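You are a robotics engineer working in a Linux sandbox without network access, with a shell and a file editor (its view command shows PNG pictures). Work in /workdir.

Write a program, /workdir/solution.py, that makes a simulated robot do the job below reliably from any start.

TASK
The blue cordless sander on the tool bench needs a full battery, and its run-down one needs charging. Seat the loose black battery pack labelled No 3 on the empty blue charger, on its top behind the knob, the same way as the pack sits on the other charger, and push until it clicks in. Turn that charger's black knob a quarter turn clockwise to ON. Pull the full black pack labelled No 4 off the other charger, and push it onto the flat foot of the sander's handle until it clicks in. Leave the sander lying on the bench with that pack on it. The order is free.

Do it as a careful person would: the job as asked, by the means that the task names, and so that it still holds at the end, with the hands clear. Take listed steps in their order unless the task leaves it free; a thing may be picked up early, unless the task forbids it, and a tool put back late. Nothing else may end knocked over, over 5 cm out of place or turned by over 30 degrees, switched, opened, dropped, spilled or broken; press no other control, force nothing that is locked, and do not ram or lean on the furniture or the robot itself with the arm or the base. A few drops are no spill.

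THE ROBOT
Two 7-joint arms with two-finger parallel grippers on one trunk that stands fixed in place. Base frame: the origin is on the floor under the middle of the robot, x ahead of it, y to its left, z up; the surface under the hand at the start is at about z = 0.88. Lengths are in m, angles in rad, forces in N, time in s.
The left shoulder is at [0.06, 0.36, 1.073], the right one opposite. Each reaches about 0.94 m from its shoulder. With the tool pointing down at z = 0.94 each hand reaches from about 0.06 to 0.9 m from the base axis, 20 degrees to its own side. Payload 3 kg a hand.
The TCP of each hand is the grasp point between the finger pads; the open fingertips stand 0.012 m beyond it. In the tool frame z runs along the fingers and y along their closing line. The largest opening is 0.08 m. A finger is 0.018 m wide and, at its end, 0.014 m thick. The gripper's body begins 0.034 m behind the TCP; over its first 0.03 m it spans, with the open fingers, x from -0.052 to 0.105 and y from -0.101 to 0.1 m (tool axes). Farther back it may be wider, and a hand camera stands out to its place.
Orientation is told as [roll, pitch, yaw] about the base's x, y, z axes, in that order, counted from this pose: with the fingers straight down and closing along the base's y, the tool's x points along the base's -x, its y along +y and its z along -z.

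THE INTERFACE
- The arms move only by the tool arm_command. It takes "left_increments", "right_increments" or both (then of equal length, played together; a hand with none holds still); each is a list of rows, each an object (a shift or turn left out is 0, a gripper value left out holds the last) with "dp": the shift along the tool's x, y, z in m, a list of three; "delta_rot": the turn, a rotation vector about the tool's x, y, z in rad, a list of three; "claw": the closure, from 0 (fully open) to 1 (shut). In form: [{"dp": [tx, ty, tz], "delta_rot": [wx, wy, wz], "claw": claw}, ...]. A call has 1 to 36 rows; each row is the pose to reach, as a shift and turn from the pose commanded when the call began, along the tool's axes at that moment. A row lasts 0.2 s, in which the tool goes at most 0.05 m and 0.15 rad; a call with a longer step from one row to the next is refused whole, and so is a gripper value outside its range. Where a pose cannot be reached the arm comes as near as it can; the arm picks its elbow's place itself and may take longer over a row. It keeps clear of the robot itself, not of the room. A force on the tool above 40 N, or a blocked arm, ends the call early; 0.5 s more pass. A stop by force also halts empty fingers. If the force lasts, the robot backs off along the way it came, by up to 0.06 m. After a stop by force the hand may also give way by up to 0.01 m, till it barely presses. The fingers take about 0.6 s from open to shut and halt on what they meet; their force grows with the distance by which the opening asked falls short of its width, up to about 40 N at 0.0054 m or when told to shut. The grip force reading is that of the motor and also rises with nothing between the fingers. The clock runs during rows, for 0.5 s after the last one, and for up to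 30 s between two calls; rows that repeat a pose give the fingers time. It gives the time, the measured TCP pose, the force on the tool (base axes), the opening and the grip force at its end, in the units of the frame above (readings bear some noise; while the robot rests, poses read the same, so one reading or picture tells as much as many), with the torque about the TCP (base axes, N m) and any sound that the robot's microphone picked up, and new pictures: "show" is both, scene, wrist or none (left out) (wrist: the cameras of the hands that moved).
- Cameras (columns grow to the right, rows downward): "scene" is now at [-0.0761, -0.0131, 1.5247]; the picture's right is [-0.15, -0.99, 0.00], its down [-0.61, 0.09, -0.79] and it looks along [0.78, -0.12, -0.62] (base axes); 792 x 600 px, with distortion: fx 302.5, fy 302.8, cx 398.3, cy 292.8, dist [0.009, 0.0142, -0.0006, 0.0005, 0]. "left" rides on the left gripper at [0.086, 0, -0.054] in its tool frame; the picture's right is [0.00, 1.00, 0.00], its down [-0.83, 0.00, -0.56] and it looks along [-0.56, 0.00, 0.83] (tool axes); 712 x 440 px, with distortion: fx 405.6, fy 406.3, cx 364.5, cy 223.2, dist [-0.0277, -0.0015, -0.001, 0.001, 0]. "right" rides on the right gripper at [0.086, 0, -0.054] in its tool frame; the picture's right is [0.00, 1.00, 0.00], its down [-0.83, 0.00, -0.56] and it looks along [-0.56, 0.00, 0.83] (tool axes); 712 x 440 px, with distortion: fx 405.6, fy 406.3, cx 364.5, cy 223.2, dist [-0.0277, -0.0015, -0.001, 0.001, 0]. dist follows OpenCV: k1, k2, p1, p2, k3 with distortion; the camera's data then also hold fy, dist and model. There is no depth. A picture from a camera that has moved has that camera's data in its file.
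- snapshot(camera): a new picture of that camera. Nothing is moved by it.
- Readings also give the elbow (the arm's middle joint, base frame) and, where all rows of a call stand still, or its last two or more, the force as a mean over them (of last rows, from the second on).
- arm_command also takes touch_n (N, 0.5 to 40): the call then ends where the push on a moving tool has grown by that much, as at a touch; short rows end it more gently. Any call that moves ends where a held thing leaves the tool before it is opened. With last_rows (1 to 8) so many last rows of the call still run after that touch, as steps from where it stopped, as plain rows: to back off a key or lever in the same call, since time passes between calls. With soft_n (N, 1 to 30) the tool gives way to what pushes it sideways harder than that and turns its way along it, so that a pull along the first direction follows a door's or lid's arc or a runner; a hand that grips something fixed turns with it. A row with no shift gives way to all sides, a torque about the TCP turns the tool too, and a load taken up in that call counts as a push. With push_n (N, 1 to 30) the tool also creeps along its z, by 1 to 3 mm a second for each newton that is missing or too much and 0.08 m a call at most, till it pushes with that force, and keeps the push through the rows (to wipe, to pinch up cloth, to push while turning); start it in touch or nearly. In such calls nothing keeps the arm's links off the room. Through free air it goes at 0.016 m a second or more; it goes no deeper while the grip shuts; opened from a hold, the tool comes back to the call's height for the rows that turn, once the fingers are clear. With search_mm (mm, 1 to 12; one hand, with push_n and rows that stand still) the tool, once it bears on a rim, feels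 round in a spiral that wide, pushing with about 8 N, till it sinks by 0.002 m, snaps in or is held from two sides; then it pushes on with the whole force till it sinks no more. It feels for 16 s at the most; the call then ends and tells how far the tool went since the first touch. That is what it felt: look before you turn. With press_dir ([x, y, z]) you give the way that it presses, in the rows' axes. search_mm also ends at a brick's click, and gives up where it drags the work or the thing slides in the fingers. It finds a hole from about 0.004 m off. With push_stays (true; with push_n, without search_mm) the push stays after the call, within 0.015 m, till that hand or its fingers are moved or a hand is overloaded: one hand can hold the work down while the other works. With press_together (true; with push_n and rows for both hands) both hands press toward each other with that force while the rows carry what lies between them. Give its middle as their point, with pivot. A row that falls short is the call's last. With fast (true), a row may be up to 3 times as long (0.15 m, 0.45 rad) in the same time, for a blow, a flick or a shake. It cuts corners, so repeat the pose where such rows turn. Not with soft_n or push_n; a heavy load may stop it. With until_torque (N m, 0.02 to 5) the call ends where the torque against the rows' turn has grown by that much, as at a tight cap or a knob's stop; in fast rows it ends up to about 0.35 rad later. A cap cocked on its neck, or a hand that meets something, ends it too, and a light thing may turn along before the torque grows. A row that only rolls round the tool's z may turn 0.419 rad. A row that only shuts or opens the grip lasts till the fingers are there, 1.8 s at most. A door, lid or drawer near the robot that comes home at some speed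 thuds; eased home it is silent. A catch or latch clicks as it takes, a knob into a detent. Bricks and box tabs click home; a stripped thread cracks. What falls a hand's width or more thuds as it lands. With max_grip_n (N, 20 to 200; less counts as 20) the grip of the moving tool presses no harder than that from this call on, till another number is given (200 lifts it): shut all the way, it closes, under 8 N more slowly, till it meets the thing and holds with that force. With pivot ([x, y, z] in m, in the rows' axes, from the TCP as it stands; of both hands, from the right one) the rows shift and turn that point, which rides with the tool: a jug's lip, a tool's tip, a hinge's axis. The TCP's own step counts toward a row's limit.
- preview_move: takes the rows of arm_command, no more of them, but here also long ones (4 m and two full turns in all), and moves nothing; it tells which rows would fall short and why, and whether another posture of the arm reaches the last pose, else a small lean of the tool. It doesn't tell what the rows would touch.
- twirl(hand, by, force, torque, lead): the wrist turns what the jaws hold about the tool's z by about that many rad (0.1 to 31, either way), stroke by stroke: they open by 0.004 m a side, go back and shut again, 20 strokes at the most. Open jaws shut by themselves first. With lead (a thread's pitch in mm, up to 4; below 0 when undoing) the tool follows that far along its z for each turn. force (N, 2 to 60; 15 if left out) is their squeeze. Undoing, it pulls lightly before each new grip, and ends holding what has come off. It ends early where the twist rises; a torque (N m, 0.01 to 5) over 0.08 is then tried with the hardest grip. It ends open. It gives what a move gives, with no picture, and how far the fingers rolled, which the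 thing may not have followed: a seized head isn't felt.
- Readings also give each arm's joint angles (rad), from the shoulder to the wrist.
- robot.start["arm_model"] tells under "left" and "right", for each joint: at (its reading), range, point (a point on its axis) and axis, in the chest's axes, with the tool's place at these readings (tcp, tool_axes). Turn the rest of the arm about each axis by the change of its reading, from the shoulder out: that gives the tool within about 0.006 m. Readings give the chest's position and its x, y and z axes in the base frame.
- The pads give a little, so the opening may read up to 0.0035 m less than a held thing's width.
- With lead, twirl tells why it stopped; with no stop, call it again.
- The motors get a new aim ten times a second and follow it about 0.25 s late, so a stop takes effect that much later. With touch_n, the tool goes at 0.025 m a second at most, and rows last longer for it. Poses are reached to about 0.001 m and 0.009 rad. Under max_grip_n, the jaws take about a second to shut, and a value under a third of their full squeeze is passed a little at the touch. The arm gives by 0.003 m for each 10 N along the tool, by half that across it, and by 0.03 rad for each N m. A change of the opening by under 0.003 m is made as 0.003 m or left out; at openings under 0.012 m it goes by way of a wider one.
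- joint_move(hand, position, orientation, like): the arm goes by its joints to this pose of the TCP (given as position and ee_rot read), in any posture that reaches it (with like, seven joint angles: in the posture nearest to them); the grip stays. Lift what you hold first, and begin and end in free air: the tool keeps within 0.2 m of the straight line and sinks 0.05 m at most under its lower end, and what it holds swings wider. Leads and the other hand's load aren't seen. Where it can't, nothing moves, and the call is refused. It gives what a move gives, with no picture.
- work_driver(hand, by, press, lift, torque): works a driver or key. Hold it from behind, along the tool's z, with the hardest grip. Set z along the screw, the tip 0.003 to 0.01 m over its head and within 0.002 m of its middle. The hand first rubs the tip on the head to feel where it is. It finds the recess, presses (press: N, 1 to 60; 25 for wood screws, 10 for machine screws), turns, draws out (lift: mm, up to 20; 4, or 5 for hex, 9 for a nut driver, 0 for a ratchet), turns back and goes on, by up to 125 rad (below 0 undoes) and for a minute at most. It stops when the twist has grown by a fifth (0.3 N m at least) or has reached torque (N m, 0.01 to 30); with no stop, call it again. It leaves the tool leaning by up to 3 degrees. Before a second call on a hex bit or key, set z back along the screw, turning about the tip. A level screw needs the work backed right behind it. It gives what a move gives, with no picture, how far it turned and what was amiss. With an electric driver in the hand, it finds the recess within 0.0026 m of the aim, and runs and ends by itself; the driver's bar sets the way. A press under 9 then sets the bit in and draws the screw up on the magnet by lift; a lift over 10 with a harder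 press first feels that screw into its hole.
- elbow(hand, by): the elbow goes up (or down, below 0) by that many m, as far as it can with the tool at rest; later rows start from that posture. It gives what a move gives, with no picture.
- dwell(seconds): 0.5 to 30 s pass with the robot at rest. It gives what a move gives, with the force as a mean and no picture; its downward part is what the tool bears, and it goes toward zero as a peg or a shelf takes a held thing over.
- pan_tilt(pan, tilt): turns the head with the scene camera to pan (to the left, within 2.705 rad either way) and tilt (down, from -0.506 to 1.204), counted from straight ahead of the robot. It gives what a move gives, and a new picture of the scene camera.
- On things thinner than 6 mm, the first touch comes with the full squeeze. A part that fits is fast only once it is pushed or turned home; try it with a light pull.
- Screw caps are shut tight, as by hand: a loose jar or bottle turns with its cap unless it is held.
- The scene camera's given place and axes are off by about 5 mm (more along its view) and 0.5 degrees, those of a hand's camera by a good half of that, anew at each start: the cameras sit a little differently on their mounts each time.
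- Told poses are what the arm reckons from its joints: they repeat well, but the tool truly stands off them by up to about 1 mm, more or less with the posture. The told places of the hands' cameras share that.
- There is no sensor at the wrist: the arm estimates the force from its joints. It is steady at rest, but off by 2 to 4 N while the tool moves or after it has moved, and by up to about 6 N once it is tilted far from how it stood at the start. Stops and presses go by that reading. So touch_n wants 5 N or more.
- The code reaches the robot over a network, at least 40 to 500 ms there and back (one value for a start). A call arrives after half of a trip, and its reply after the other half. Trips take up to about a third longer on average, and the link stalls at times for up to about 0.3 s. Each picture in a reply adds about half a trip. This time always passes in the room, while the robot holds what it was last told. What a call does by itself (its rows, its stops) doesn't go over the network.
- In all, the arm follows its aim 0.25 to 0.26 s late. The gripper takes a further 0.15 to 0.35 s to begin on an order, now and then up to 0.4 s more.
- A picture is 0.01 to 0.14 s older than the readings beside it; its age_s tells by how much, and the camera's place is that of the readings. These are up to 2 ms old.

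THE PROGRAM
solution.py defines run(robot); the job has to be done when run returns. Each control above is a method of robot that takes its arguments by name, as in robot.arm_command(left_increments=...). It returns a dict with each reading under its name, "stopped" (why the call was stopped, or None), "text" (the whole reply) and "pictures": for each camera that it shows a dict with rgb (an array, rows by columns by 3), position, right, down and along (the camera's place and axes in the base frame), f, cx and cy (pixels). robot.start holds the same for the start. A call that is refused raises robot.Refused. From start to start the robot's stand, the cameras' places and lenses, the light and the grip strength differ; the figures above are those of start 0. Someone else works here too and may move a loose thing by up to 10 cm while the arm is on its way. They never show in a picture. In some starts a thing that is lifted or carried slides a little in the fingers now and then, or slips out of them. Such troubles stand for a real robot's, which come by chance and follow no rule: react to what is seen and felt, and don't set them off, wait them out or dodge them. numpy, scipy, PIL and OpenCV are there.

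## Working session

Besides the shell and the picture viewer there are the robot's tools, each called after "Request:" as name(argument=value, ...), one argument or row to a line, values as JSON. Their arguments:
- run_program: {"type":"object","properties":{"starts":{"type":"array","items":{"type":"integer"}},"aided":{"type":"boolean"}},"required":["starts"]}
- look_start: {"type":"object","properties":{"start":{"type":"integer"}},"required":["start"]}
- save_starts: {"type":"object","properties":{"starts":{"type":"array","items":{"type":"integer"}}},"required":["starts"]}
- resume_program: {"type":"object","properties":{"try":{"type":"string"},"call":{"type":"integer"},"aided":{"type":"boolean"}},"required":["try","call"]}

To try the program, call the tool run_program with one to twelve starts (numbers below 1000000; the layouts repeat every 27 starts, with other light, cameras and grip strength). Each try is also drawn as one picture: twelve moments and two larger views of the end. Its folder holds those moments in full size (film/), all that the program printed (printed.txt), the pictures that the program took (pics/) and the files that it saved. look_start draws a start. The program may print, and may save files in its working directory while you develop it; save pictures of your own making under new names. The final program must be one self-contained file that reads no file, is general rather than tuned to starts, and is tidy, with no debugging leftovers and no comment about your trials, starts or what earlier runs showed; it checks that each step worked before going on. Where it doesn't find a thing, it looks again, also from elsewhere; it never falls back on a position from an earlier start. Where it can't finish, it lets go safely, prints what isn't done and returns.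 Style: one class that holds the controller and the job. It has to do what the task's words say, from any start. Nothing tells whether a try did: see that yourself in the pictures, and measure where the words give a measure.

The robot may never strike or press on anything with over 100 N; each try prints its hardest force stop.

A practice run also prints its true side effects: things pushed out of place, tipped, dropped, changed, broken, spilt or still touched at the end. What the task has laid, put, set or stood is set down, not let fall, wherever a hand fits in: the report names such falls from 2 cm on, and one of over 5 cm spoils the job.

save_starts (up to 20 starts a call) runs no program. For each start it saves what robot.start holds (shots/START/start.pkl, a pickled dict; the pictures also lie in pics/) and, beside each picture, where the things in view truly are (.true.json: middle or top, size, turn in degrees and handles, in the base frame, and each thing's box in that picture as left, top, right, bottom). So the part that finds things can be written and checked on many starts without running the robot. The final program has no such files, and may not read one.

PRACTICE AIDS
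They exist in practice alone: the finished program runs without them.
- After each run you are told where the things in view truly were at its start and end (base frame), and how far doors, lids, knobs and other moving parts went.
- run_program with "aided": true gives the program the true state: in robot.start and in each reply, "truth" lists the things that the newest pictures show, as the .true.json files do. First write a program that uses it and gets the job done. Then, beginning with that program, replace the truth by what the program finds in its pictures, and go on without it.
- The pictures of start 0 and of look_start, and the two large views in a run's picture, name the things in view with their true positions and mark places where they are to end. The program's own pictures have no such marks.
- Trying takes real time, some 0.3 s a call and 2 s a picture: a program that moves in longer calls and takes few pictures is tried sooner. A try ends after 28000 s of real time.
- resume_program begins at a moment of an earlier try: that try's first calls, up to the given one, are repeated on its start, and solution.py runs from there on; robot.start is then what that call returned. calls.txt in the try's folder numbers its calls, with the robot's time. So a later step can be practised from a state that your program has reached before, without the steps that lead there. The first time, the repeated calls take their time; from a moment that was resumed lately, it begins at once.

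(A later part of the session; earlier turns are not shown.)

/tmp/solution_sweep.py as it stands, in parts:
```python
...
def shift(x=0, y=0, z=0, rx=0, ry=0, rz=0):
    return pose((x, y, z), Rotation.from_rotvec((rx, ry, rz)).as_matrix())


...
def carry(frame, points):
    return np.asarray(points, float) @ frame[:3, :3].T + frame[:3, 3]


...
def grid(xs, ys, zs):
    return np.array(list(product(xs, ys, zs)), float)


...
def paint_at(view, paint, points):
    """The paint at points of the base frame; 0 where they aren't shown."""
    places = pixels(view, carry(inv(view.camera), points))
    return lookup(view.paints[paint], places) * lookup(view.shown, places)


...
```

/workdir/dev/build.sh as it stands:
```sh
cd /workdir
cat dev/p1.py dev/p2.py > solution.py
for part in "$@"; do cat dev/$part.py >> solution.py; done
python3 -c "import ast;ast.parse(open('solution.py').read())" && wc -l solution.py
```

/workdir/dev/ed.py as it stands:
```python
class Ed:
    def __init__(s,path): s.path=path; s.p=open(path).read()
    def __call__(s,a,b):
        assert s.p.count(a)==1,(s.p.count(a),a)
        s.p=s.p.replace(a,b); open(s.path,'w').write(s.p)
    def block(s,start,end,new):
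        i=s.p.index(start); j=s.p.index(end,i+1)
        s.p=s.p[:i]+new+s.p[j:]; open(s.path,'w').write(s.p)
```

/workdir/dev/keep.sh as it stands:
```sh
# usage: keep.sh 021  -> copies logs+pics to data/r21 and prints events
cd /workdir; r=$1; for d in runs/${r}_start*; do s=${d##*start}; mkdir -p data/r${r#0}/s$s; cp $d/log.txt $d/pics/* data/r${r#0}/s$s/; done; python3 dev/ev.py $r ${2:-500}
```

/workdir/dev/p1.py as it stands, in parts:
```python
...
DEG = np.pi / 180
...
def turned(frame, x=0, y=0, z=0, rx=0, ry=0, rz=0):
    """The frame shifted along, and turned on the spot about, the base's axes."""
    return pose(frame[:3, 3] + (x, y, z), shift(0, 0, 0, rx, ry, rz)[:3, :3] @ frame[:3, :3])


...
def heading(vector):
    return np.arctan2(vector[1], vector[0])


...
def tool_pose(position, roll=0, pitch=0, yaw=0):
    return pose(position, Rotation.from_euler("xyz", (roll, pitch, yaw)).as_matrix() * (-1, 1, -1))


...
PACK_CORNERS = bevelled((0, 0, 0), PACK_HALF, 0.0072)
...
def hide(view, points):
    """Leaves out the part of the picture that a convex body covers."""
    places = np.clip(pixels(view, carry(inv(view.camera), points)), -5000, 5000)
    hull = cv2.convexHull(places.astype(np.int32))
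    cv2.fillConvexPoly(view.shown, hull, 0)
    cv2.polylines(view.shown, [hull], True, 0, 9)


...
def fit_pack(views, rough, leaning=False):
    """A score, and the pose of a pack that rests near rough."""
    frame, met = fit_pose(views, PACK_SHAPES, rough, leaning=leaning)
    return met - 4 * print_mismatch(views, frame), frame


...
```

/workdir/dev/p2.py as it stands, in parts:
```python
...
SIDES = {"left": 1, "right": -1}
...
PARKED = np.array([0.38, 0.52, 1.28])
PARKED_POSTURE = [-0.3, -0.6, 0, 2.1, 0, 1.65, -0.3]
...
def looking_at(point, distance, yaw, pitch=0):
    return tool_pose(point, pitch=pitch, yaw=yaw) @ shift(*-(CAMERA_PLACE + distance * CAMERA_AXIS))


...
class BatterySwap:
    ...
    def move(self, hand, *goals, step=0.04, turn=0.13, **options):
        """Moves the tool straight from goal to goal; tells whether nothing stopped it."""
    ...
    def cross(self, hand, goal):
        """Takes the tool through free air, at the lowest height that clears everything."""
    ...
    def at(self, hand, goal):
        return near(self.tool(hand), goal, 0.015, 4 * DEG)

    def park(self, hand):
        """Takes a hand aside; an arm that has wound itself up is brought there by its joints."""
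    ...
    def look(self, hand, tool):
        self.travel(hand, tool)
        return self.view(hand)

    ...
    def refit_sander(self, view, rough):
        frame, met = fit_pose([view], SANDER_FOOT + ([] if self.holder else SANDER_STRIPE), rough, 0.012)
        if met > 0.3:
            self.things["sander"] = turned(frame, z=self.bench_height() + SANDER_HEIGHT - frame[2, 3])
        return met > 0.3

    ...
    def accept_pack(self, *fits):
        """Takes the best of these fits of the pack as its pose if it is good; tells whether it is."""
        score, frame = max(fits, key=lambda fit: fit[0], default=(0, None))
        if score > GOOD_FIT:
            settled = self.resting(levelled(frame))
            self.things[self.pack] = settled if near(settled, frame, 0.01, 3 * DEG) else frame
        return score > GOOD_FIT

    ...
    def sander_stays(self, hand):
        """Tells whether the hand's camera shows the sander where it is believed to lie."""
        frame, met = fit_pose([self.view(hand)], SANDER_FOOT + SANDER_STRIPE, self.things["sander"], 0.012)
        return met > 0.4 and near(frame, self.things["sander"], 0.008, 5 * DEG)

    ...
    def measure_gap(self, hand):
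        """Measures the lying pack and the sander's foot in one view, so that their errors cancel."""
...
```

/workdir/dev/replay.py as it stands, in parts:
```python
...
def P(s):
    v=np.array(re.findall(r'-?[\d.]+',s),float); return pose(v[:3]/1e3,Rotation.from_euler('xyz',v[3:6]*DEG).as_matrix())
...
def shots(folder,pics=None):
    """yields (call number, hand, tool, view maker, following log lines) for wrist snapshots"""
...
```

View /tmp/a.png

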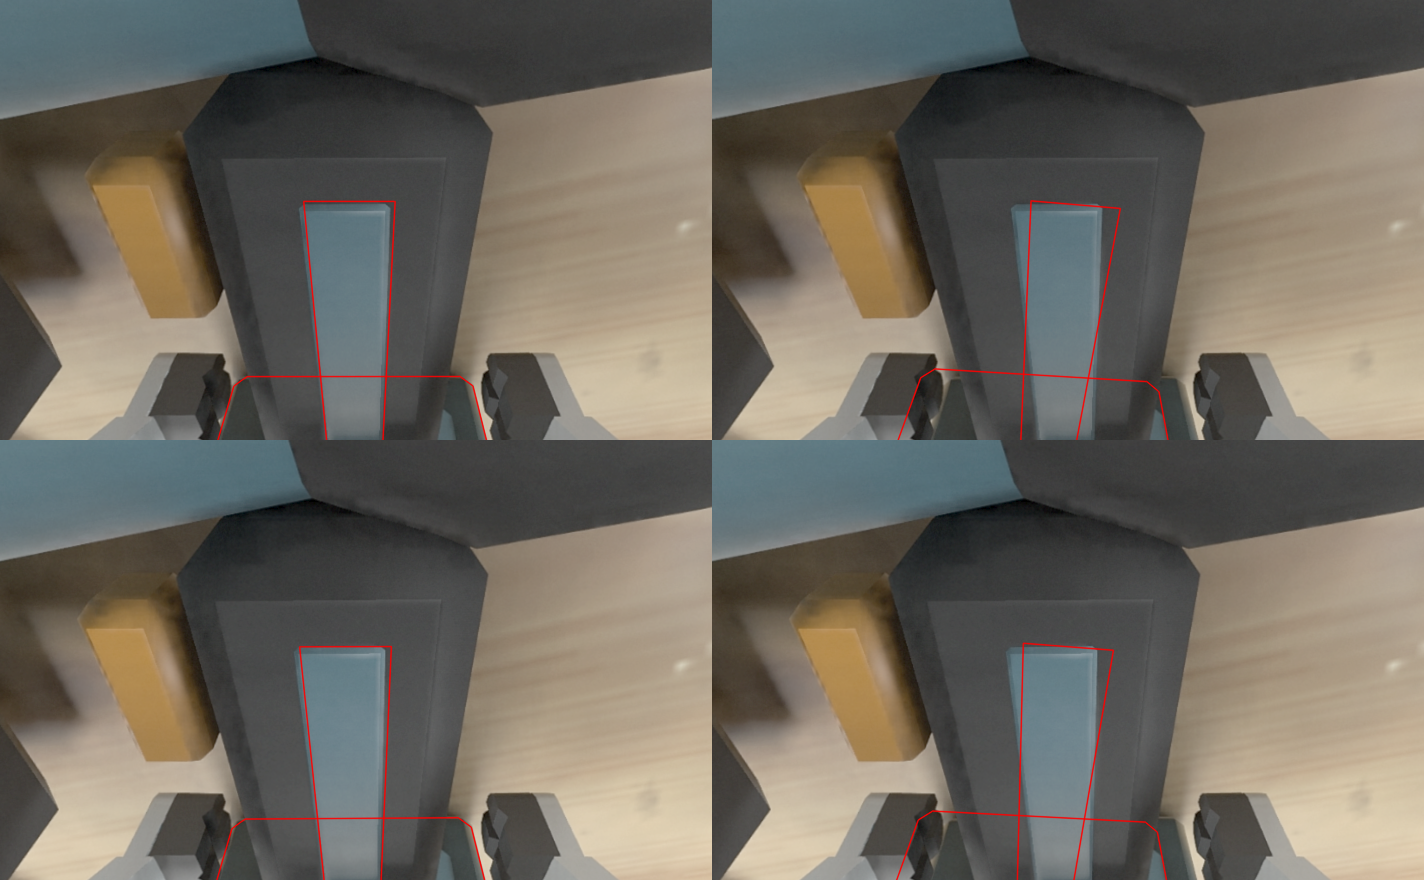

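```bash
cd /workdir; cat > dev/t22.py <<'E'
import sys; sys.path.insert(0,'dev')
from replay import *
np.set_printoptions(precision=2,suppress=True,linewidth=200)
IN=grid((0.095,0.114),[-0.002],[0.0163]); OUT=np.vstack([grid([0.125],[-0.002],[0.016]),grid((0.095,0.114),(-0.013,0.009),[0.016])])
rng=np.random.default_rng(0)
for d in sorted(glob.glob('data/r21/s*')+glob.glob('data/r23/s*')):
  for n,f,tool,make,lines in shots(d):
    if len(lines)>2 and 'sander_stays' in lines[2]:
        v=make(); fr=P(re.findall(r'<.*?>',lines[1])[0])
        def sc(fr): return paint_at(v,'blue',carry(fr,IN)).min(), paint_at(v,'black',carry(fr,OUT)).min(), paint_at(v,'warm',carry(fr,OUT)).min()-paint_at(v,'warm',carry(fr,IN)).max()
        bad=np.array([sc(fr@shift(*dxy,rz=rng.normal()*.1)) for dxy in grid(np.arange(-.1,.1,.005),np.arange(-.1,.1,.005),[0]) if norm(dxy)>0.015])
        print(d,n,int(tool[2,3]*1e3),lines[2].split()[1],np.array(sc(fr)),paint_at(v,'black',carry(fr,OUT)),'bad>0.5: %d'%(bad[:,:2].min(1)>0.5).sum(),'%.2f'%bad[:,:2].min(1).max())
E
python3 dev/t22.py
```

```text
data/r21/s13 146 984 True [1.   0.93 0.44] [0.95 0.95 0.94 0.94 0.93] bad>0.5: 0 0.17
data/r21/s13 148 922 True [0.98 0.88 0.32] [0.95 0.89 0.92 0.88 0.89] bad>0.5: 1 0.51
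data/r21/s17 146 983 True [1.   0.89 0.41] [0.94 0.94 0.96 0.97 0.89] bad>0.5: 1 0.92
data/r21/s17 148 923 True [0.98 0.94 0.35] [0.95 0.94 0.94 0.94 0.94] bad>0.5: 2 0.92
data/r21/s19 183 984 False [ 0.    0.06 -0.4 ] [0.09 0.06 0.98 0.4  0.98] bad>0.5: 0 0.03
data/r21/s19 195 984 True [0.99 0.93 0.42] [0.96 0.94 0.93 0.96 0.94] bad>0.5: 1 0.93
data/r21/s19 197 923 True [0.98 0.91 0.34] [0.96 0.95 0.95 0.94 0.91] bad>0.5: 0 0.15
data/r21/s23 170 983 True [0.99 0.97 0.42] [0.97 0.97 0.97 0.97 0.98] bad>0.5: 1 0.95
data/r21/s23 172 923 True [0.98 0.98 0.4 ] [0.99 0.98 0.99 0.98 0.98] bad>0.5: 1 0.97
data/r23/s0 153 984 True [0.98 0.95 0.38] [0.99 0.95 0.98 0.97 0.96] bad>0.5: 1 0.95
data/r23/s0 155 924 True [0.97 0.94 0.32] [0.99 0.94 0.97 0.99 0.97] bad>0.5: 1 0.55
data/r23/s0 178 984 True [0.99 0.97 0.42] [0.99 0.98 0.98 0.98 0.97] bad>0.5: 0 0.21
data/r23/s0 180 924 True [0.96 0.96 0.36] [0.97 0.96 0.98 0.98 0.98] bad>0.5: 1 0.72
data/r23/s0 254 984 True [0.99 0.97 0.44] [0.98 0.98 0.98 0.97 0.99] bad>0.5: 1 0.98
data/r23/s0 256 924 True [0.95 0.92 0.28] [0.98 0.98 0.97 0.92 0.98] bad>0.5: 2 0.95
data/r23/s1 187 982 True [0.99 0.91 0.38] [0.95 0.94 0.95 0.91 0.95] bad>0.5: 0 0.38
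data/r23/s1 189 924 True [0.99 0.92 0.37] [0.94 0.95 0.92 0.92 0.92] bad>0.5: 0 0.19
data/r23/s1 211 984 False [ 0.    0.   -0.73] [0.   0.   0.39 0.01 0.6 ] bad>0.5: 1 0.91
data/r23/s1 221 983 True [1.   0.93 0.48] [0.96 0.96 0.96 0.97 0.93] bad>0.5: 1 0.92
data/r23/s1 223 922 True [0.99 0.94 0.41] [0.96 0.94 0.95 0.96 0.94] bad>0.5: 0 0.16
data/r23/s2 152 984 True [0.98 0.96 0.39] [0.98 0.96 0.97 0.96 0.96] bad>0.5: 1 0.96
data/r23/s2 154 923 True [0.91 0.97 0.3 ] [0.98 0.98 0.97 0.98 0.97] bad>0.5: 1 0.90
data/r23/s2 176 983 True [0.99 0.95 0.41] [0.96 0.97 0.95 0.97 0.97] bad>0.5: 0 0.12
data/r23/s2 178 922 True [0.87 0.94 0.24] [0.94 0.97 0.97 0.96 0.96] bad>0.5: 2 0.93
data/r23/s2 262 983 True [0.99 0.96 0.43] [0.96 0.97 0.97 0.97 0.96] bad>0.5: 0 0.26
data/r23/s2 264 923 False [0.87 0.96 0.26] [0.96 0.97 0.97 0.97 0.96] bad>0.5: 0 0.09
data/r23/s2 274 984 True [0.99 0.96 0.44] [0.96 0.97 0.96 0.96 0.96] bad>0.5: 0 0.45
data/r23/s2 276 923 False [0.86 0.96 0.25] [0.96 0.97 0.97 0.96 0.96] bad>0.5: 2 0.94
data/r23/s2 286 983 True [0.99 0.96 0.45] [0.97 0.97 0.97 0.97 0.96] bad>0.5: 2 0.89
data/r23/s2 288 923 True [0.87 0.96 0.25] [0.97 0.96 0.97 0.96 0.96] bad>0.5: 2 0.95
data/r23/s2 367 984 True [0.99 0.95 0.44] [0.95 0.96 0.96 0.97 0.96] bad>0.5: 0 0.15
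data/r23/s2 369 923 False [0.88 0.95 0.25] [0.96 0.96 0.97 0.96 0.95] bad>0.5: 0 0.10
data/r23/s2 379 983 True [0.99 0.95 0.45] [0.96 0.97 0.96 0.96 0.95] bad>0.5: 0 0.20
data/r23/s2 381 923 True [0.86 0.95 0.24] [0.96 0.97 0.97 0.96 0.95] bad>0.5: 0 0.10
```

```bash
cd /workdir; cat > dev/t22.py <<'E'
import sys; sys.path.insert(0,'dev')
from replay import *
np.set_printoptions(precision=2,suppress=True,linewidth=200)
IN=grid((0.08,0.113),[-0.002],[0.0163]); OUT=np.vstack([grid([0.126],[-0.002],[0.016]),grid((0.08,0.113),(-0.014,0.010),[0.016])])
rng=np.random.default_rng(0)
for d in sorted(glob.glob('data/r21/s*')+glob.glob('data/r23/s*')):
  for n,f,tool,make,lines in shots(d):
    if len(lines)>2 and 'sander_stays' in lines[2]:
        v=make(); fr=P(re.findall(r'<.*?>',lines[1])[0])
        def sc(fr): return paint_at(v,'warm',carry(fr,OUT)).min()-paint_at(v,'warm',carry(fr,IN)).max()
        offs=[dxy for dxy in grid(np.arange(-.1,.1,.005),np.arange(-.1,.1,.005),[0]) if norm(dxy)>0.012]
        bad=np.array([sc(fr@shift(.11)@shift(*dxy,rz=rng.normal()*.1)@shift(-.11)) for dxy in offs])
        good=np.array([sc(fr@shift(*dxy)) for dxy in grid((-.003,0,.003),(-.003,0,.003),[0])])
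        print(d,n,int(tool[2,3]*1e3),lines[2].split()[1],'%.2f %.2f'%(sc(fr),good.min()),'bad %.2f'%bad.max(),offs[bad.argmax()])
E
python3 dev/t22.py
```

```text
data/r21/s13 146 984 True 0.43 0.32 bad 0.34 [-0.01 -0.    0.  ]
data/r21/s13 148 922 True 0.24 0.14 bad 0.21 [-0.02 -0.    0.  ]
data/r21/s17 146 983 True 0.45 0.33 bad 0.29 [-0.02  0.01  0.  ]
data/r21/s17 148 923 True 0.26 0.14 bad 0.28 [-0.02  0.01  0.  ]
data/r21/s19 183 984 False -0.90 -0.96 bad 0.42 [0.02 0.03 0.  ]
data/r21/s19 195 984 True 0.40 0.29 bad 0.24 [-0.01 -0.    0.  ]
data/r21/s19 197 923 True 0.25 0.17 bad 0.07 [0.02 0.01 0.  ]
data/r21/s23 170 983 True 0.33 0.28 bad 0.26 [-0.03 -0.    0.  ]
data/r21/s23 172 923 True 0.25 0.24 bad 0.21 [-0.02  0.01  0.  ]
data/r23/s0 153 984 True 0.29 0.26 bad 0.32 [-0.02 -0.    0.  ]
data/r23/s0 155 924 True 0.15 0.15 bad 0.25 [-0.02 -0.    0.  ]
data/r23/s0 178 984 True 0.39 0.37 bad 0.26 [-0.03 -0.    0.  ]
data/r23/s0 180 924 True 0.27 0.27 bad 0.24 [-0.01 -0.    0.  ]
data/r23/s0 254 984 True 0.38 0.38 bad 0.39 [-0.02 -0.    0.  ]
data/r23/s0 256 924 True 0.31 0.28 bad 0.36 [-0.01 -0.    0.  ]
data/r23/s1 187 982 True 0.30 0.21 bad 0.33 [-0.02 -0.    0.  ]
data/r23/s1 189 924 True 0.34 0.23 bad 0.22 [-0.01 -0.    0.  ]
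data/r23/s1 211 984 False -0.76 -0.79 bad 0.41 [-0.01 -0.04  0.  ]
data/r23/s1 221 983 True 0.37 0.27 bad 0.26 [-0.03 -0.    0.  ]
data/r23/s1 223 922 True 0.26 0.18 bad 0.22 [-0.01  0.01  0.  ]
data/r23/s2 152 984 True 0.31 0.27 bad 0.26 [-0.03 -0.    0.  ]
data/r23/s2 154 923 True 0.22 0.09 bad 0.11 [0.02 0.01 0.  ]
data/r23/s2 176 983 True 0.38 0.31 bad 0.22 [-0.03 -0.    0.  ]
data/r23/s2 178 922 True 0.09 0.06 bad 0.00 [ 0.03 -0.01  0.  ]
data/r23/s2 262 983 True 0.38 0.31 bad 0.27 [-0.03 -0.    0.  ]
data/r23/s2 264 923 False 0.09 0.04 bad 0.00 [-0.1 -0.1  0. ]
data/r23/s2 274 984 True 0.37 0.31 bad 0.27 [-0.03  0.01  0.  ]
data/r23/s2 276 923 False 0.07 0.05 bad 0.05 [0.02 0.01 0.  ]
data/r23/s2 286 983 True 0.38 0.31 bad 0.27 [-0.04 -0.    0.  ]
data/r23/s2 288 923 True 0.08 0.05 bad 0.08 [0.02 0.01 0.  ]
data/r23/s2 367 984 True 0.40 0.34 bad 0.14 [-0.02  0.01  0.  ]
data/r23/s2 369 923 False 0.08 0.05 bad 0.00 [ 0.02 -0.    0.  ]
data/r23/s2 379 983 True 0.40 0.32 bad 0.25 [-0.03 -0.    0.  ]
data/r23/s2 381 923 True 0.08 0.06 bad 0.17 [0.02 0.01 0.  ]
```

```bash
cd /workdir; sed -i "s/def sc(fr): return .*/def sc(fr): return paint_at(v,'light',carry(fr,IN)).min()-paint_at(v,'light',carry(fr,OUT)).max()/; s/grid((0.08,0.113)/grid((0.09,0.113)/g" dev/t22.py; python3 dev/t22.py
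```

```text
data/r21/s13 146 984 True 0.39 0.39 bad 0.50 [-0.03 -0.    0.  ]
data/r21/s13 148 922 True 0.32 0.30 bad 0.16 [0.02 0.04 0.  ]
data/r21/s17 146 983 True 0.53 0.49 bad 0.42 [-0.02 -0.    0.  ]
data/r21/s17 148 923 True 0.30 0.26 bad 0.79 [0.03 0.03 0.  ]
data/r21/s19 183 984 False -1.21 -1.42 bad 0.51 [0.02 0.03 0.  ]
data/r21/s19 195 984 True 0.44 0.42 bad 0.51 [-0.01 -0.    0.  ]
data/r21/s19 197 923 True 0.47 0.40 bad 0.88 [0.02 0.03 0.  ]
data/r21/s23 170 983 True 0.47 0.45 bad 0.46 [-0.03 -0.    0.  ]
data/r21/s23 172 923 True 0.40 0.32 bad 0.14 [-0.   -0.05  0.  ]
data/r23/s0 153 984 True 0.37 0.37 bad 0.41 [-0.03 -0.    0.  ]
data/r23/s0 155 924 True 0.32 0.24 bad 0.35 [-0.02 -0.    0.  ]
data/r23/s0 178 984 True 0.41 0.33 bad 0.49 [-0.03 -0.    0.  ]
data/r23/s0 180 924 True 0.53 0.28 bad 0.50 [-0.03 -0.06  0.  ]
data/r23/s0 254 984 True 0.40 0.32 bad 0.45 [-0.03 -0.    0.  ]
data/r23/s0 256 924 True 0.38 0.25 bad 0.40 [-0.02 -0.06  0.  ]
data/r23/s1 187 982 True 0.47 0.41 bad 0.37 [-0.04  0.01  0.  ]
data/r23/s1 189 924 True 0.31 0.31 bad 0.39 [0.02 0.03 0.  ]
data/r23/s1 211 984 False -0.43 -0.51 bad 0.50 [-0.01 -0.04  0.  ]
data/r23/s1 221 983 True 0.42 0.37 bad 0.54 [-0.08 -0.04  0.  ]
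data/r23/s1 223 922 True 0.39 0.39 bad 0.43 [-0.01  0.01  0.  ]
data/r23/s2 152 984 True 0.42 0.38 bad 0.43 [-0.02  0.01  0.  ]
data/r23/s2 154 923 True 0.33 0.23 bad 0.54 [0.02 0.03 0.  ]
data/r23/s2 176 983 True 0.38 0.35 bad 0.43 [-0.02 -0.    0.  ]
data/r23/s2 178 922 True 0.42 0.39 bad 0.74 [0.02 0.03 0.  ]
data/r23/s2 262 983 True 0.35 0.35 bad 0.35 [-0.02  0.01  0.  ]
data/r23/s2 264 923 False 0.41 0.39 bad 0.63 [0.02 0.03 0.  ]
data/r23/s2 274 984 True 0.36 0.33 bad 0.35 [-0.01 -0.    0.  ]
data/r23/s2 276 923 False 0.38 0.38 bad 0.66 [0.02 0.03 0.  ]
data/r23/s2 286 983 True 0.37 0.35 bad 0.37 [-0.02 -0.    0.  ]
data/r23/s2 288 923 True 0.44 0.40 bad 0.61 [0.02 0.03 0.  ]
data/r23/s2 367 984 True 0.39 0.38 bad 0.37 [-0.02 -0.    0.  ]
data/r23/s2 369 923 False 0.44 0.41 bad 0.73 [0.02 0.03 0.  ]
data/r23/s2 379 983 True 0.41 0.36 bad 0.36 [-0.05 -0.    0.  ]
data/r23/s2 381 923 True 0.41 0.40 bad 0.71 [0.02 0.03 0.  ]
```

```bash
cd /workdir; sed -i "s/def sc(fr): return .*/v.paints['c']=v.paints['light']-v.paints['warm']\n        def sc(fr): return paint_at(v,'c',carry(fr,IN)).min()-paint_at(v,'c',carry(fr,OUT)).max()/; s/grid(\[0.126\],\[-0.002\]/grid([0.126],[-0.006,0.002]/" dev/t22.py; sed -i "s/bad.max(),offs\[bad.argmax()\])/bad.max(),(bad>0.25).sum(),offs[bad.argmax()]*1e3)/" dev/t22.py; python3 dev/t22.py
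```

```text
data/r21/s13 146 984 True 0.89 0.85 bad 0.10 0 [-45.   0.   0.]
data/r21/s13 148 922 True 0.72 0.68 bad 0.91 3 [20. 35.  0.]
data/r21/s17 146 983 True 1.00 0.93 bad 0.22 0 [15. 40.  0.]
data/r21/s17 148 923 True 0.68 0.64 bad 1.09 1 [20. 30.  0.]
data/r21/s19 183 984 False -1.16 -1.57 bad 0.92 6 [15. 25.  0.]
data/r21/s19 195 984 True 0.92 0.86 bad 0.12 0 [-50.   0.   0.]
data/r21/s19 197 923 True 0.82 0.77 bad 1.22 1 [20. 30.  0.]
data/r21/s23 170 983 True 0.89 0.85 bad 0.14 0 [ 5. 20.  0.]
data/r21/s23 172 923 True 0.81 0.71 bad 0.18 0 [ -5. -50.   0.]
data/r23/s0 153 984 True 0.76 0.76 bad 0.37 1 [10. 45.  0.]
data/r23/s0 155 924 True 0.71 0.59 bad 0.82 1 [20. 35.  0.]
data/r23/s0 178 984 True 0.87 0.78 bad 0.64 3 [10. 40.  0.]
data/r23/s0 180 924 True 0.90 0.60 bad 0.66 2 [-30. -65.   0.]
data/r23/s0 254 984 True 0.86 0.80 bad 0.41 1 [10. 35.  0.]
data/r23/s0 256 924 True 0.72 0.61 bad 0.63 1 [-25. -65.   0.]
data/r23/s1 187 982 True 0.95 0.89 bad 0.12 0 [-45.   0.   0.]
data/r23/s1 189 924 True 0.78 0.71 bad 0.63 2 [20. 35.  0.]
data/r23/s1 211 984 False -0.86 -0.92 bad 0.96 3 [-15. -45.   0.]
data/r23/s1 221 983 True 0.93 0.83 bad 0.46 1 [-80. -45.   0.]
data/r23/s1 223 922 True 0.78 0.77 bad 1.20 1 [20. 35.  0.]
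data/r23/s2 152 984 True 0.86 0.82 bad 0.13 0 [-70. -20.   0.]
data/r23/s2 154 923 True 0.65 0.56 bad 0.88 1 [20. 30.  0.]
data/r23/s2 176 983 True 0.82 0.78 bad 0.12 0 [-55.   0.   0.]
data/r23/s2 178 922 True 0.74 0.68 bad 0.08 0 [ 20. -35.   0.]
data/r23/s2 262 983 True 0.78 0.77 bad 0.12 0 [-55.   0.   0.]
data/r23/s2 264 923 False 0.71 0.65 bad 0.06 0 [-10. -50.   0.]
data/r23/s2 274 984 True 0.81 0.77 bad 0.66 1 [10. 45.  0.]
data/r23/s2 276 923 False 0.69 0.63 bad 0.04 0 [ 5. 35.  0.]
data/r23/s2 286 983 True 0.80 0.79 bad 0.86 1 [10. 45.  0.]
data/r23/s2 288 923 True 0.75 0.73 bad 1.16 2 [20. 30.  0.]
data/r23/s2 367 984 True 0.86 0.82 bad 0.12 0 [-50.   0.   0.]
data/r23/s2 369 923 False 0.74 0.71 bad 0.87 2 [20. 30.  0.]
data/r23/s2 379 983 True 0.84 0.79 bad 0.43 1 [10. 45.  0.]
data/r23/s2 381 923 True 0.70 0.65 bad 0.95 1 [20. 30.  0.]
```

```bash
cd /workdir; grep -h -o " [lr] n[0-9]* t[0-9]* p\[3[78][0-9.]*,-\?5[12][0-9.]*,12[78][0-9.]*\].* q\[.*\]" data/r21/s*/log.txt data/r23/s*/log.txt | awk '{print $1,$NF}' | sort | uniq -c | sort -k2,2 -k1,1nr | awk 'NR%2==0' | head -60; grep -n "line_up\|push_on\|>press\|=press\|=accept\|fit_sander_edges\|=fit_pack\|STOP\|=join" data/r23/s2/log.txt | sed -n 30,90p | cut -c1-210
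```

```text
      3 l q[26,-44,-32,119,-22,99,-2]
      3 l q[35,-49,-36,119,-27,102,3]
      2 l q[-1,-36,-17,120,-10,95,-16]
      2 l q[-8,-36,-12,121,-7,94,-19]
      2 l q[11,-39,-24,120,-15,96,-10]
      2 l q[2,-38,-19,121,-11,95,-14]
      2 l q[62,-65,-41,116,-41,116,21]
      1 l q[-1,-36,-17,120,-10,94,-16]
      1 l q[-11,-35,-11,120,-6,94,-20]
      1 l q[-13,-35,-10,121,-5,94,-21]
      1 l q[-25,-34,-1,120,-1,94,-26]
      1 l q[-3,-37,-16,121,-9,94,-16]
      1 l q[-5,-36,-14,120,-9,94,-17]
      1 l q[1,-36,-18,120,-11,94,-15]
      1 l q[11,-39,-25,120,-15,96,-10]
      1 l q[38,-50,-37,119,-28,103,5]
      1 l q[40,-51,-37,118,-29,104,6]
      1 l q[41,-52,-37,118,-30,105,7]
      1 l q[41,-53,-38,119,-30,105,8]
      1 l q[58,-64,-40,117,-39,114,19]
      1 l q[63,-65,-41,115,-41,117,21]
      2 r q[-5,-36,-14,120,-8,94,-17]
      2 r q[1,-36,-18,120,-10,95,-15]
      2 r q[21,-42,-30,119,-20,98,-5]
      2 r q[30,-46,-34,119,-24,101,0]
      2 r q[45,-54,-39,118,-31,106,9]
      2 r q[9,-39,-23,120,-14,96,-11]
      1 r q[-11,-35,-11,121,-6,94,-20]
      1 r q[-15,-34,-8,120,-4,94,-22]
      1 r q[-6,-36,-13,120,-8,94,-18]
      1 r q[-9,-35,-12,120,-6,94,-19]
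      1 r q[0,-36,-18,120,-10,95,-15]
      1 r q[12,-39,-25,120,-16,96,-10]
      1 r q[19,-42,-28,120,-19,98,-6]
      1 r q[2,-36,-19,120,-11,95,-14]
      1 r q[20,-42,-29,120,-19,98,-5]
      1 r q[26,-43,-32,119,-22,100,-3]
      1 r q[3,-37,-19,120,-11,95,-14]
      1 r q[31,-47,-34,119,-24,101,1]
      1 r q[38,-50,-37,118,-28,103,5]
      1 r q[43,-53,-38,118,-31,106,9]
      1 r q[5,-37,-21,120,-12,95,-13]
      1 r q[7,-38,-21,120,-13,96,-12]
      1 r q[8,-38,-22,120,-14,96,-11]
291:  =fit_sander_edges <439.1 -274.4 915.4|0.0 0.0 -15.0> -> (<439.3 -271.9 915.7|0.0 0.0 -15.5>,0.647)
296:  =fit_sander_edges <439.3 -271.9 915.4|0.0 0.0 -15.5> -> (<439.3 -272.0 915.6|0.0 0.0 -15.6>,0.651)
300:  =fit_sander_edges <439.3 -271.9 915.4|0.0 0.0 -15.5> -> (<439.5 -272.9 916.1|0.0 0.0 -15.0>,0.629)
307:  >line_up left,-0.009
311:   =fit_pack (0.985,<376.2 -149.7 914.7|-90.0 0.0 30.0>)  
312:   =accept_pack True <376.2 -149.7 915.4|-90.0 0.0 30.0> 
313:   =fit_sander_edges <405.3 -201.2 915.8|0.0 0.1 -60.1> -> (<406.7 -202.0 917.6|0.0 0.1 -60.8>,0.786)
318:   =fit_pack (0.980,<376.2 -149.6 914.7|-90.0 0.0 30.0>)  
319:   =accept_pack True <376.2 -149.6 915.4|-90.0 0.0 30.0> 
320:   =fit_sander_edges <387.4 -187.1 915.4|0.0 0.0 -60.0> -> (<388.3 -188.0 917.6|0.0 0.0 -61.1>,0.697)
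322:  =line_up True  
323:  >push_on left
327:   >press left,[0.5, -0.866, -0.0],0.060
346:    #209 arm_  l n2 t388 p[365.9,-133.2,918.4] r[0.1,-13.3,-60.4] F[-1.6,2.6,0.0] o40.0 q[110,22,-51,128,36,28,-28] STOP row 2 (left hand): the force on the tool passed its limit at 41 N (the readings are f
347:   =press False  
350:  =push_on False  
351:  >line_up left,0
354:   =fit_pack (-0.713,<380.0 -155.1 914.5|-90.0 0.0 29.8>)  
355:   =accept_pack False <373.8 -161.7 915.4|-90.0 0.0 28.9> 
356:  =line_up False  
357: =join False  
375:    =fit_sander_edges <453.6 -265.3 915.5|0.0 0.0 -20.0> -> (<454.0 -277.7 917.8|0.0 0.0 -15.0>,0.515)
380:    =fit_pack (-0.987,<381.6 -155.9 912.5|-90.0 0.0 30.1>)  
381:    =accept_pack False <373.8 -161.7 915.4|-90.0 0.0 28.9> 
382:    =fit_pack (1.000,<388.7 -167.8 911.9|-90.0 0.0 29.4>)  
384:    =fit_pack (-0.079,<392.5 -158.7 907.3|0.0 0.0 29.6>)  
386:    =fit_pack (-0.619,<371.8 -178.1 945.1|-61.9 -90.0 0.0>)  
388:    =fit_pack (0.187,<245.7 -203.2 935.1|89.7 90.0 0.0>)  
390:    =accept_pack True <388.7 -167.8 915.4|-90.0 0.0 29.4> 
401:    =fit_pack (0.989,<387.2 -169.3 914.2|-90.0 0.0 29.4>)  
402:    =accept_pack True <387.2 -169.3 915.4|-90.0 0.0 29.4> 
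414:    =fit_pack (0.594,<386.3 -169.1 914.4|-90.0 0.0 29.6>)  
415:    =accept_pack True <386.3 -169.1 915.4|-90.0 0.0 29.6> 
426:    =fit_pack (1.000,<388.7 -168.5 913.7|-90.0 0.0 29.4>)  
427:    =accept_pack True <388.7 -168.5 915.4|-90.0 0.0 29.4> 
444:    #254 arm_ {'touch_n': 7} r n20 t495 p[383.6,-105.0,922.7] r[-0.1,0.0,14.4] F[0.2,-0.3,-4.3] o59.5 q[79,-11,-42,153,-13,36,33] STOP row 18 (right hand): TOUCH; the commanded pose now lies on the row's li
452:   =fit_sander_edges <454.0 -277.7 915.4|0.0 0.0 -15.0> -> (<454.8 -276.6 915.7|0.0 0.0 -15.5>,0.662)
457:   =fit_sander_edges <454.8 -276.6 915.4|0.0 0.0 -15.5> -> (<454.5 -276.6 915.2|0.0 0.0 -15.5>,0.687)
461:   =fit_sander_edges <454.8 -276.6 915.4|0.0 0.0 -15.5> -> (<457.4 -267.0 914.8|0.0 0.0 -21.1>,0.364)
471:    =fit_sander_edges <452.8 -262.6 915.4|0.0 0.0 -20.0> -> (<454.5 -277.9 917.9|0.0 0.0 -15.0>,0.485)
475:   =fit_sander_edges <454.5 -277.9 915.4|0.0 0.0 -15.0> -> (<454.6 -276.6 915.5|0.0 0.0 -15.6>,0.677)
480:   =fit_sander_edges <454.6 -276.6 915.4|0.0 0.0 -15.6> -> (<454.6 -276.6 915.2|0.0 0.0 -15.6>,0.687)
484:   =fit_sander_edges <454.6 -276.6 915.4|0.0 0.0 -15.6> -> (<457.6 -267.1 914.8|0.0 0.0 -21.0>,0.409)
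494:    =fit_sander_edges <452.6 -262.6 915.4|0.0 0.0 -20.0> -> (<454.5 -277.5 917.8|0.0 0.0 -15.0>,0.480)
498:   =fit_sander_edges <454.5 -277.5 915.4|0.0 0.0 -15.0> -> (<454.8 -276.4 915.5|0.0 0.0 -15.5>,0.677)
503:   =fit_sander_edges <454.8 -276.4 915.4|0.0 0.0 -15.5> -> (<454.8 -276.5 915.4|0.0 0.0 -15.6>,0.664)
507:   =fit_sander_edges <454.8 -276.4 915.4|0.0 0.0 -15.5> -> (<455.2 -277.6 916.3|0.0 0.0 -15.0>,0.629)
514:   >line_up left,-0.009
517:    =fit_pack (0.972,<382.4 -106.2 914.8|-90.0 0.0 14.4>)  
518:    =accept_pack True <382.4 -106.2 915.4|-90.0 0.0 14.4> 
519:    =fit_sander_edges <397.8 -164.2 914.3|-0.1 -0.1 -74.8> -> (<398.9 -167.2 917.6|-0.1 -0.1 -74.3>,0.814)
524:    =fit_pack (0.967,<382.3 -106.3 914.7|-90.0 0.0 14.2>)  
525:    =accept_pack True <382.3 -106.3 915.4|-90.0 0.0 14.2> 
526:    =fit_sander_edges <383.1 -145.2 915.4|0.0 0.0 -75.6> -> (<383.7 -146.2 917.4|0.0 0.0 -76.3>,0.727)
528:   =line_up True  
529:   >push_on left
533:    >press left,[0.246, -0.9693, -0.0],0.060
551:     #317 arm_  l n2 t588 p[378.7,-87.1,920.2] r[-0.2,-13.3,-76.4] F[-1.3,2.3,1.0] o40.0 q[161,-30,-110,133,-44,31,6] STOP row 2 (left hand): the force on the tool passed its limit at 40 N (the readings are
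552:    =press False  
555:   =push_on False  
556:   >line_up left,0
```

```bash
cd /workdir; cp dev/p1.py dev/p1_r23.py; cp dev/p2.py dev/p2_r23.py; python3 - <<'E'
import sys; sys.path.insert(0,'dev')
from ed import Ed
e=Ed('dev/p1.py')
e('''SANDER_MARKS = [''','''STRIPE_END = grid((0.09, 0.113), [-0.002], [0.016])
AROUND_STRIPE_END = np.vstack([grid([0.126], (-0.006, 0.002), [0.016]), grid((0.09, 0.113), (-0.014, 0.010), [0.016])])
SANDER_MARKS = [''')
e('''"dark": black - 0.4 * light,
''','''"dark": black - 0.4 * light, "pale blue": light / 1.2 - warm,
''')
e=Ed('dev/p2.py')
e.block('''    def sander_stays(self, hand):''','''    def grip_handle''','''    def sander_stays(self, hand):
        """Tells whether the hand's camera shows the end of the handle's stripe where it is believed to lie."""
        view, sander = self.view(hand), self.things["sander"]
        stripe, around = (paint_at(view, "pale blue", carry(sander, part)) for part in (STRIPE_END, AROUND_STRIPE_END))
        return stripe.min() - around.max() > 0.3

''')
e.block('''    def measure_gap(self, hand):''','''    def line_up''','''    def measure_gap(self, hand):
        """Measures the lying pack and the sander's foot in one view, so that their errors cancel.

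        A push that did not end in a click may have shoved both along.
        """
        pack = self.things[self.pack]
        middle = carry(pack, (0, 0, -0.01)) + 0.035 * Z
        view = self.look(hand, looking_at(middle, 0.2, heading(-pack[:3, 2]), -5 * DEG))
        if not self.accept_pack(*(fit_pack([view], pack @ shift(z=-shoved)) for shoved in (0, 0.01, 0.02))):
            return False
        shoved = -(inv(pack) @ self.things[self.pack])[2, 3]
        hide(view, carry(self.things[self.pack], PACK_CORNERS))
        return self.refit_sander(view, self.things["sander"] @ shift(x=shoved))

''')
e.block('''    def park(self, hand):''','''    def travel''','''    def park(self, hand):
        """Takes a hand aside; an arm that has wound itself up is brought there by its joints."""
        goal = tool_pose(PARKED * (1, SIDES[hand], 1))
        if not self.at(hand, goal):
            self.cross(hand, goal)
        if not self.at(hand, goal) or abs(self.state[hand + "_joint angles"] - PARKED_POSTURE).max() > 1:
            self.move(hand, turned(self.tool(hand), z=max(0, PARKED[2] - self.tool(hand)[2, 3])))
            self.state = self.robot.joint_move(hand=hand, position=goal[:3, 3].tolist(), orientation=[0, 0, 0],
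                                               like=PARKED_POSTURE.tolist())

''')
e('PARKED_POSTURE = [-0.3, -0.6, 0, 2.1, 0, 1.65, -0.3]','PARKED_POSTURE = np.array([-0.3, -0.6, -0.1, 2.1, -0.1, 1.65, -0.4])')
E
sh dev/build.sh trace x5
```

```text
1390 solution.py
```

Request:
run_program(
  starts=[0,1,2],
  aided=true,
)

```text
start 0: the program ran to its end; ended at 526 s after 253 calls; force stops 1, the hardest at 40 N; side effects: orbital was pushed out of place; picture: runs/024_start0/film.png
truly, at the start (base frame, m): right battery charger middle [0.75, -0.03, 1.055], turned -90.0 degrees; right battery charger switch middle [0.54, -0.065, 0.945], turned to 0.0 degrees (shut 0.0, open 90.0); left battery charger middle [0.75, 0.23, 1.055], turned -90.0 degrees; cordless sander middle [0.528, -0.39, 0.916], turned -90.0 degrees
truly, at the end (base frame, m): right battery charger middle [0.75, -0.03, 1.055], turned -90.0 degrees; right battery charger switch middle [0.54, -0.065, 0.945], turned to 90.0 degrees (shut 0.0, open 90.0); left battery charger middle [0.75, 0.23, 1.055], turned -90.0 degrees; cordless sander middle [0.475, -0.462, 0.916], turned -73.0 degrees; battery pack middle [0.353, -0.551, 0.916], turned -73.0 degrees; cordless sander trigger middle [0.475, -0.484, 0.916], slid to -0.0 (shut 0.0, open 0.006)
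truly, parts that move: right battery charger switch turns from 0 (shut) to 90 (open) degrees: 0 at the start, 0 to 90 on the way, 90 at the end; cordless sander trigger slides from 0 (shut) to 6 (open) mm: -0 at the start, -0 to -0 on the way, -0 at the end; left battery charger switch turns from 0 (shut) to 90 (open) degrees: 90 at the start, 90 to 90 on the way, 90 at the end; drivers drawer slides from 0 (shut) to 337 (open) mm: 0 at the start, 0 to 0 on the way, 0 at the end; spanners drawer slides from 0 (shut) to 337 (open) mm: 0 at the start, 0 to 0 on the way, 0 at the end
True

start 1: the program ran to its end; ended at 466 s after 271 calls; force stops 1, the hardest at 40 N; side effects: orbital was pushed out of place; picture: runs/024_start1/film.png
truly, at the start (base frame, m): right battery charger middle [0.75, 0.07, 1.055], turned -90.0 degrees; right battery charger switch middle [0.54, 0.035, 0.945], turned to 0.0 degrees (shut 0.0, open 90.0); left battery charger middle [0.75, 0.33, 1.055], turned -90.0 degrees; cordless sander middle [0.528, -0.29, 0.916], turned -90.0 degrees
truly, at the end (base frame, m): right battery charger middle [0.75, 0.07, 1.055], turned -90.0 degrees; right battery charger switch middle [0.54, 0.035, 0.945], turned to 90.0 degrees (shut 0.0, open 90.0); left battery charger middle [0.75, 0.33, 1.055], turned -90.0 degrees; cordless sander middle [0.439, -0.295, 0.916], turned -106.0 degrees; cordless sander trigger middle [0.427, -0.314, 0.916], slid to -0.0 (shut 0.0, open 0.006); battery pack middle [0.288, -0.305, 0.916], turned -106.0 degrees; left battery charger switch middle [0.54, 0.295, 0.945], turned to 90.0 degrees (shut 0.0, open 90.0)
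truly, parts that move: right battery charger switch turns from 0 (shut) to 90 (open) degrees: 0 at the start, 0 to 90 on the way, 90 at the end; left battery charger switch turns from 0 (shut) to 90 (open) degrees: 90 at the start, 90 to 90 on the way, 90 at the end; cordless sander trigger slides from 0 (shut) to 6 (open) mm: -0 at the start, -0 to -0 on the way, -0 at the end; drivers drawer slides from 0 (shut) to 337 (open) mm: 0 at the start, 0 to 0 on the way, 0 at the end; spanners drawer slides from 0 (shut) to 337 (open) mm: 0 at the start, 0 to 0 on the way, 0 at the end
True

start 2: the program ran to its end; ended at 452 s after 255 calls; force stops 1, the hardest at 40 N; side effects: orbital was pushed out of place; picture: runs/024_start2/film.png
truly, at the start (base frame, m): right battery charger middle [0.75, 0.02, 1.055], turned -90.0 degrees; right battery charger switch middle [0.54, -0.015, 0.945], turned to 0.0 degrees (shut 0.0, open 90.0); left battery charger middle [0.75, 0.28, 1.055], turned -90.0 degrees; cordless sander middle [0.528, -0.34, 0.916], turned -90.0 degrees
truly, at the end (base frame, m): right battery charger middle [0.75, 0.02, 1.055], turned -90.0 degrees; right battery charger switch middle [0.54, -0.015, 0.945], turned to 90.0 degrees (shut 0.0, open 90.0); left battery charger middle [0.75, 0.28, 1.055], turned -90.0 degrees; cordless sander middle [0.559, -0.251, 0.916], turned -104.0 degrees; battery pack middle [0.409, -0.265, 0.916], turned -104.0 degrees
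truly, parts that move: right battery charger switch turns from 0 (shut) to 90 (open) degrees: 0 at the start, 0 to 90 on the way, 90 at the end; cordless sander trigger slides from 0 (shut) to 6 (open) mm: -0 at the start, -0 to -0 on the way, -0 at the end; left battery charger switch turns from 0 (shut) to 90 (open) degrees: 90 at the start, 90 to 90 on the way, 90 at the end; drivers drawer slides from 0 (shut) to 337 (open) mm: 0 at the start, 0 to 0 on the way, 0 at the end; spanners drawer slides from 0 (shut) to 337 (open) mm: 0 at the start, 0 to 0 on the way, 0 at the end; first screw cabinet drawer slides from 0 (shut) to 120 (open) mm: -0 at the start, -0 to -0 on the way, -0 at the end
True
```

```bash
cd /workdir; sh dev/keep.sh 024 700; grep -n "join\b.*{" data/r24/s*/log.txt | cut -c1-330; grep -c "sander_stays False" data/r24/s*/log.txt
```

```text
start0 r2 P STOP#58[ the force on the tool passed its limit at 40] noclick P | knob | k46 k-44 JOINT l20 r5 l29 | hold JOINT | hold nofit P noclick P joinT
start1 r2 GONE find(416 -73 910 y-1 t0) r2 P STOP#80[ the force on the tool passed its limit at 40] noclick P | knob | k46 k-44 l20 r5 l29 SLID(0.30) find(362 -102 916 y-165 t90) | hold | hold nofit P noclick P joinT
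start2 r2 P STOP#60[ the force on the tool passed its limit at 40] noclick P | knob | k46 k-40 l20 r5 l29 | hold JOINT | hold nofit P noclick P joinT
data/r24/s0/log.txt:142:  #87 join {'hand': 'right','position': [0.38,-0.52,1.28],'orientation': [0,0,0],'like': [-0.3,-0.6,-0.1,2.1,-0.1,1.65,-0.4]} r n0 t189 p[380.4,-520.5,1279.9] r[-0.2,-0.1,0.1] F[-0.7,1.0,-1.2] o79.9 q[-16,-34,-7,121,-4,93,-22]
data/r24/s0/log.txt:249:  #149 join {'hand': 'left','position': [0.38,0.52,1.28],'orientation': [0,0,0],'like': [-0.3,-0.6,-0.1,2.1,-0.1,1.65,-0.4]} l n0 t331 p[380.2,520.2,1279.4] r[-0.2,-0.1,-0.1] F[-0.3,-0.5,1.0] o79.5 q[-16,-34,-7,120,-4,94,-23]
data/r24/s2/log.txt:253:  #151 join {'hand': 'left','position': [0.38,0.52,1.28],'orientation': [0,0,0],'like': [-0.3,-0.6,-0.1,2.1,-0.1,1.65,-0.4]} l n0 t291 p[380.2,520.0,1280.0] r[0.1,0.1,0.0] F[-1.2,0.1,0.2] o80.0 q[-16,-34,-7,120,-4,94,-22]
data/r24/s0/log.txt:0
data/r24/s1/log.txt:0
data/r24/s2/log.txt:0
```

```bash
cd /workdir; sh dev/build.sh; awk 'length>120 {print FILENAME":"FNR": "length": "$0}' dev/p1.py dev/p2.py; python3 - <<'E'
import ast,re,collections
src=open('/workdir/solution.py').read(); t=ast.parse(src)
names=[]
for n in ast.walk(t):
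    if isinstance(n,(ast.FunctionDef,ast.ClassDef)): names.append(n.name)
for n in t.body:
    if isinstance(n,ast.Assign):
        for x in ast.walk(n.targets[0]):
            if isinstance(x,ast.Name): names.append(x.id)
    if isinstance(n,(ast.Import,ast.ImportFrom)): names+= [a.asname or a.name for a in n.names]
for n in names:
    c=len(re.findall(r'\b'+n+r'\b',src))
    if c<2: print('unused',n)
print([n for n,c in collections.Counter(names).items() if c>1])
print([f.name for f in ast.walk(t) if isinstance(f,ast.FunctionDef) and not ast.get_docstring(f) and f.end_lineno-f.lineno>7])
for p in ("light","warm","black","coloured","dark","pale blue","blue","wood","grey","white"): print(p,src.count('"%s"'%p))
E
```

```text
1281 solution.py
dev/p1.py:243: 121:     return np.median([paint_at(view, "warm", carry(frame, CHARGER_MARKS[0][0])) for view in views for frame in chargers])
dev/p2.py:314: 130:                 views.append(self.look(hand, looking_at(carry(rough, (x, side * y, 0)), distance, side * yaw * DEG, pitch * DEG)))
dev/p2.py:332: 127:             for score, frame in search([self.without_known(view, "sander")], SANDER_MARKS, middle, (0.3, 0.7), 0.01, ALL_YAWS):
dev/p2.py:370: 122:             middles = [self.support(point) for point in grid(np.arange(0.3, 0.86, 0.07), np.arange(-0.7, 0.7, 0.07), [0])]
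dev/p2.py:437: 124:                 gap = min(self.clearance(carry(tool @ shift(z=-back), GRIPPER_POINTS), self.pack) for back in (0, STANDOFF))
dev/p2.py:644: 130:         least = min(0.01, *(self.clearance(carry(frame, points), "bench", "sander", *without) - 0.002 for frame in (start, goal)))
dev/p2.py:672: 125:             gaps = [self.clearance(carry(goal @ shift(x=x), SANDER_POINTS), "bench", "sander", self.pack) for x in (0, 0.03)]
unused __init__
['run']
['__init__', 'find_chargers', 'hold_sander', 'slide_sander', 'charge_pack', 'switch_on', 'fit_sander']
light 4
warm 2
black 5
coloured 2
dark 2
pale blue 2
blue 6
wood 3
grey 2
white 2
```

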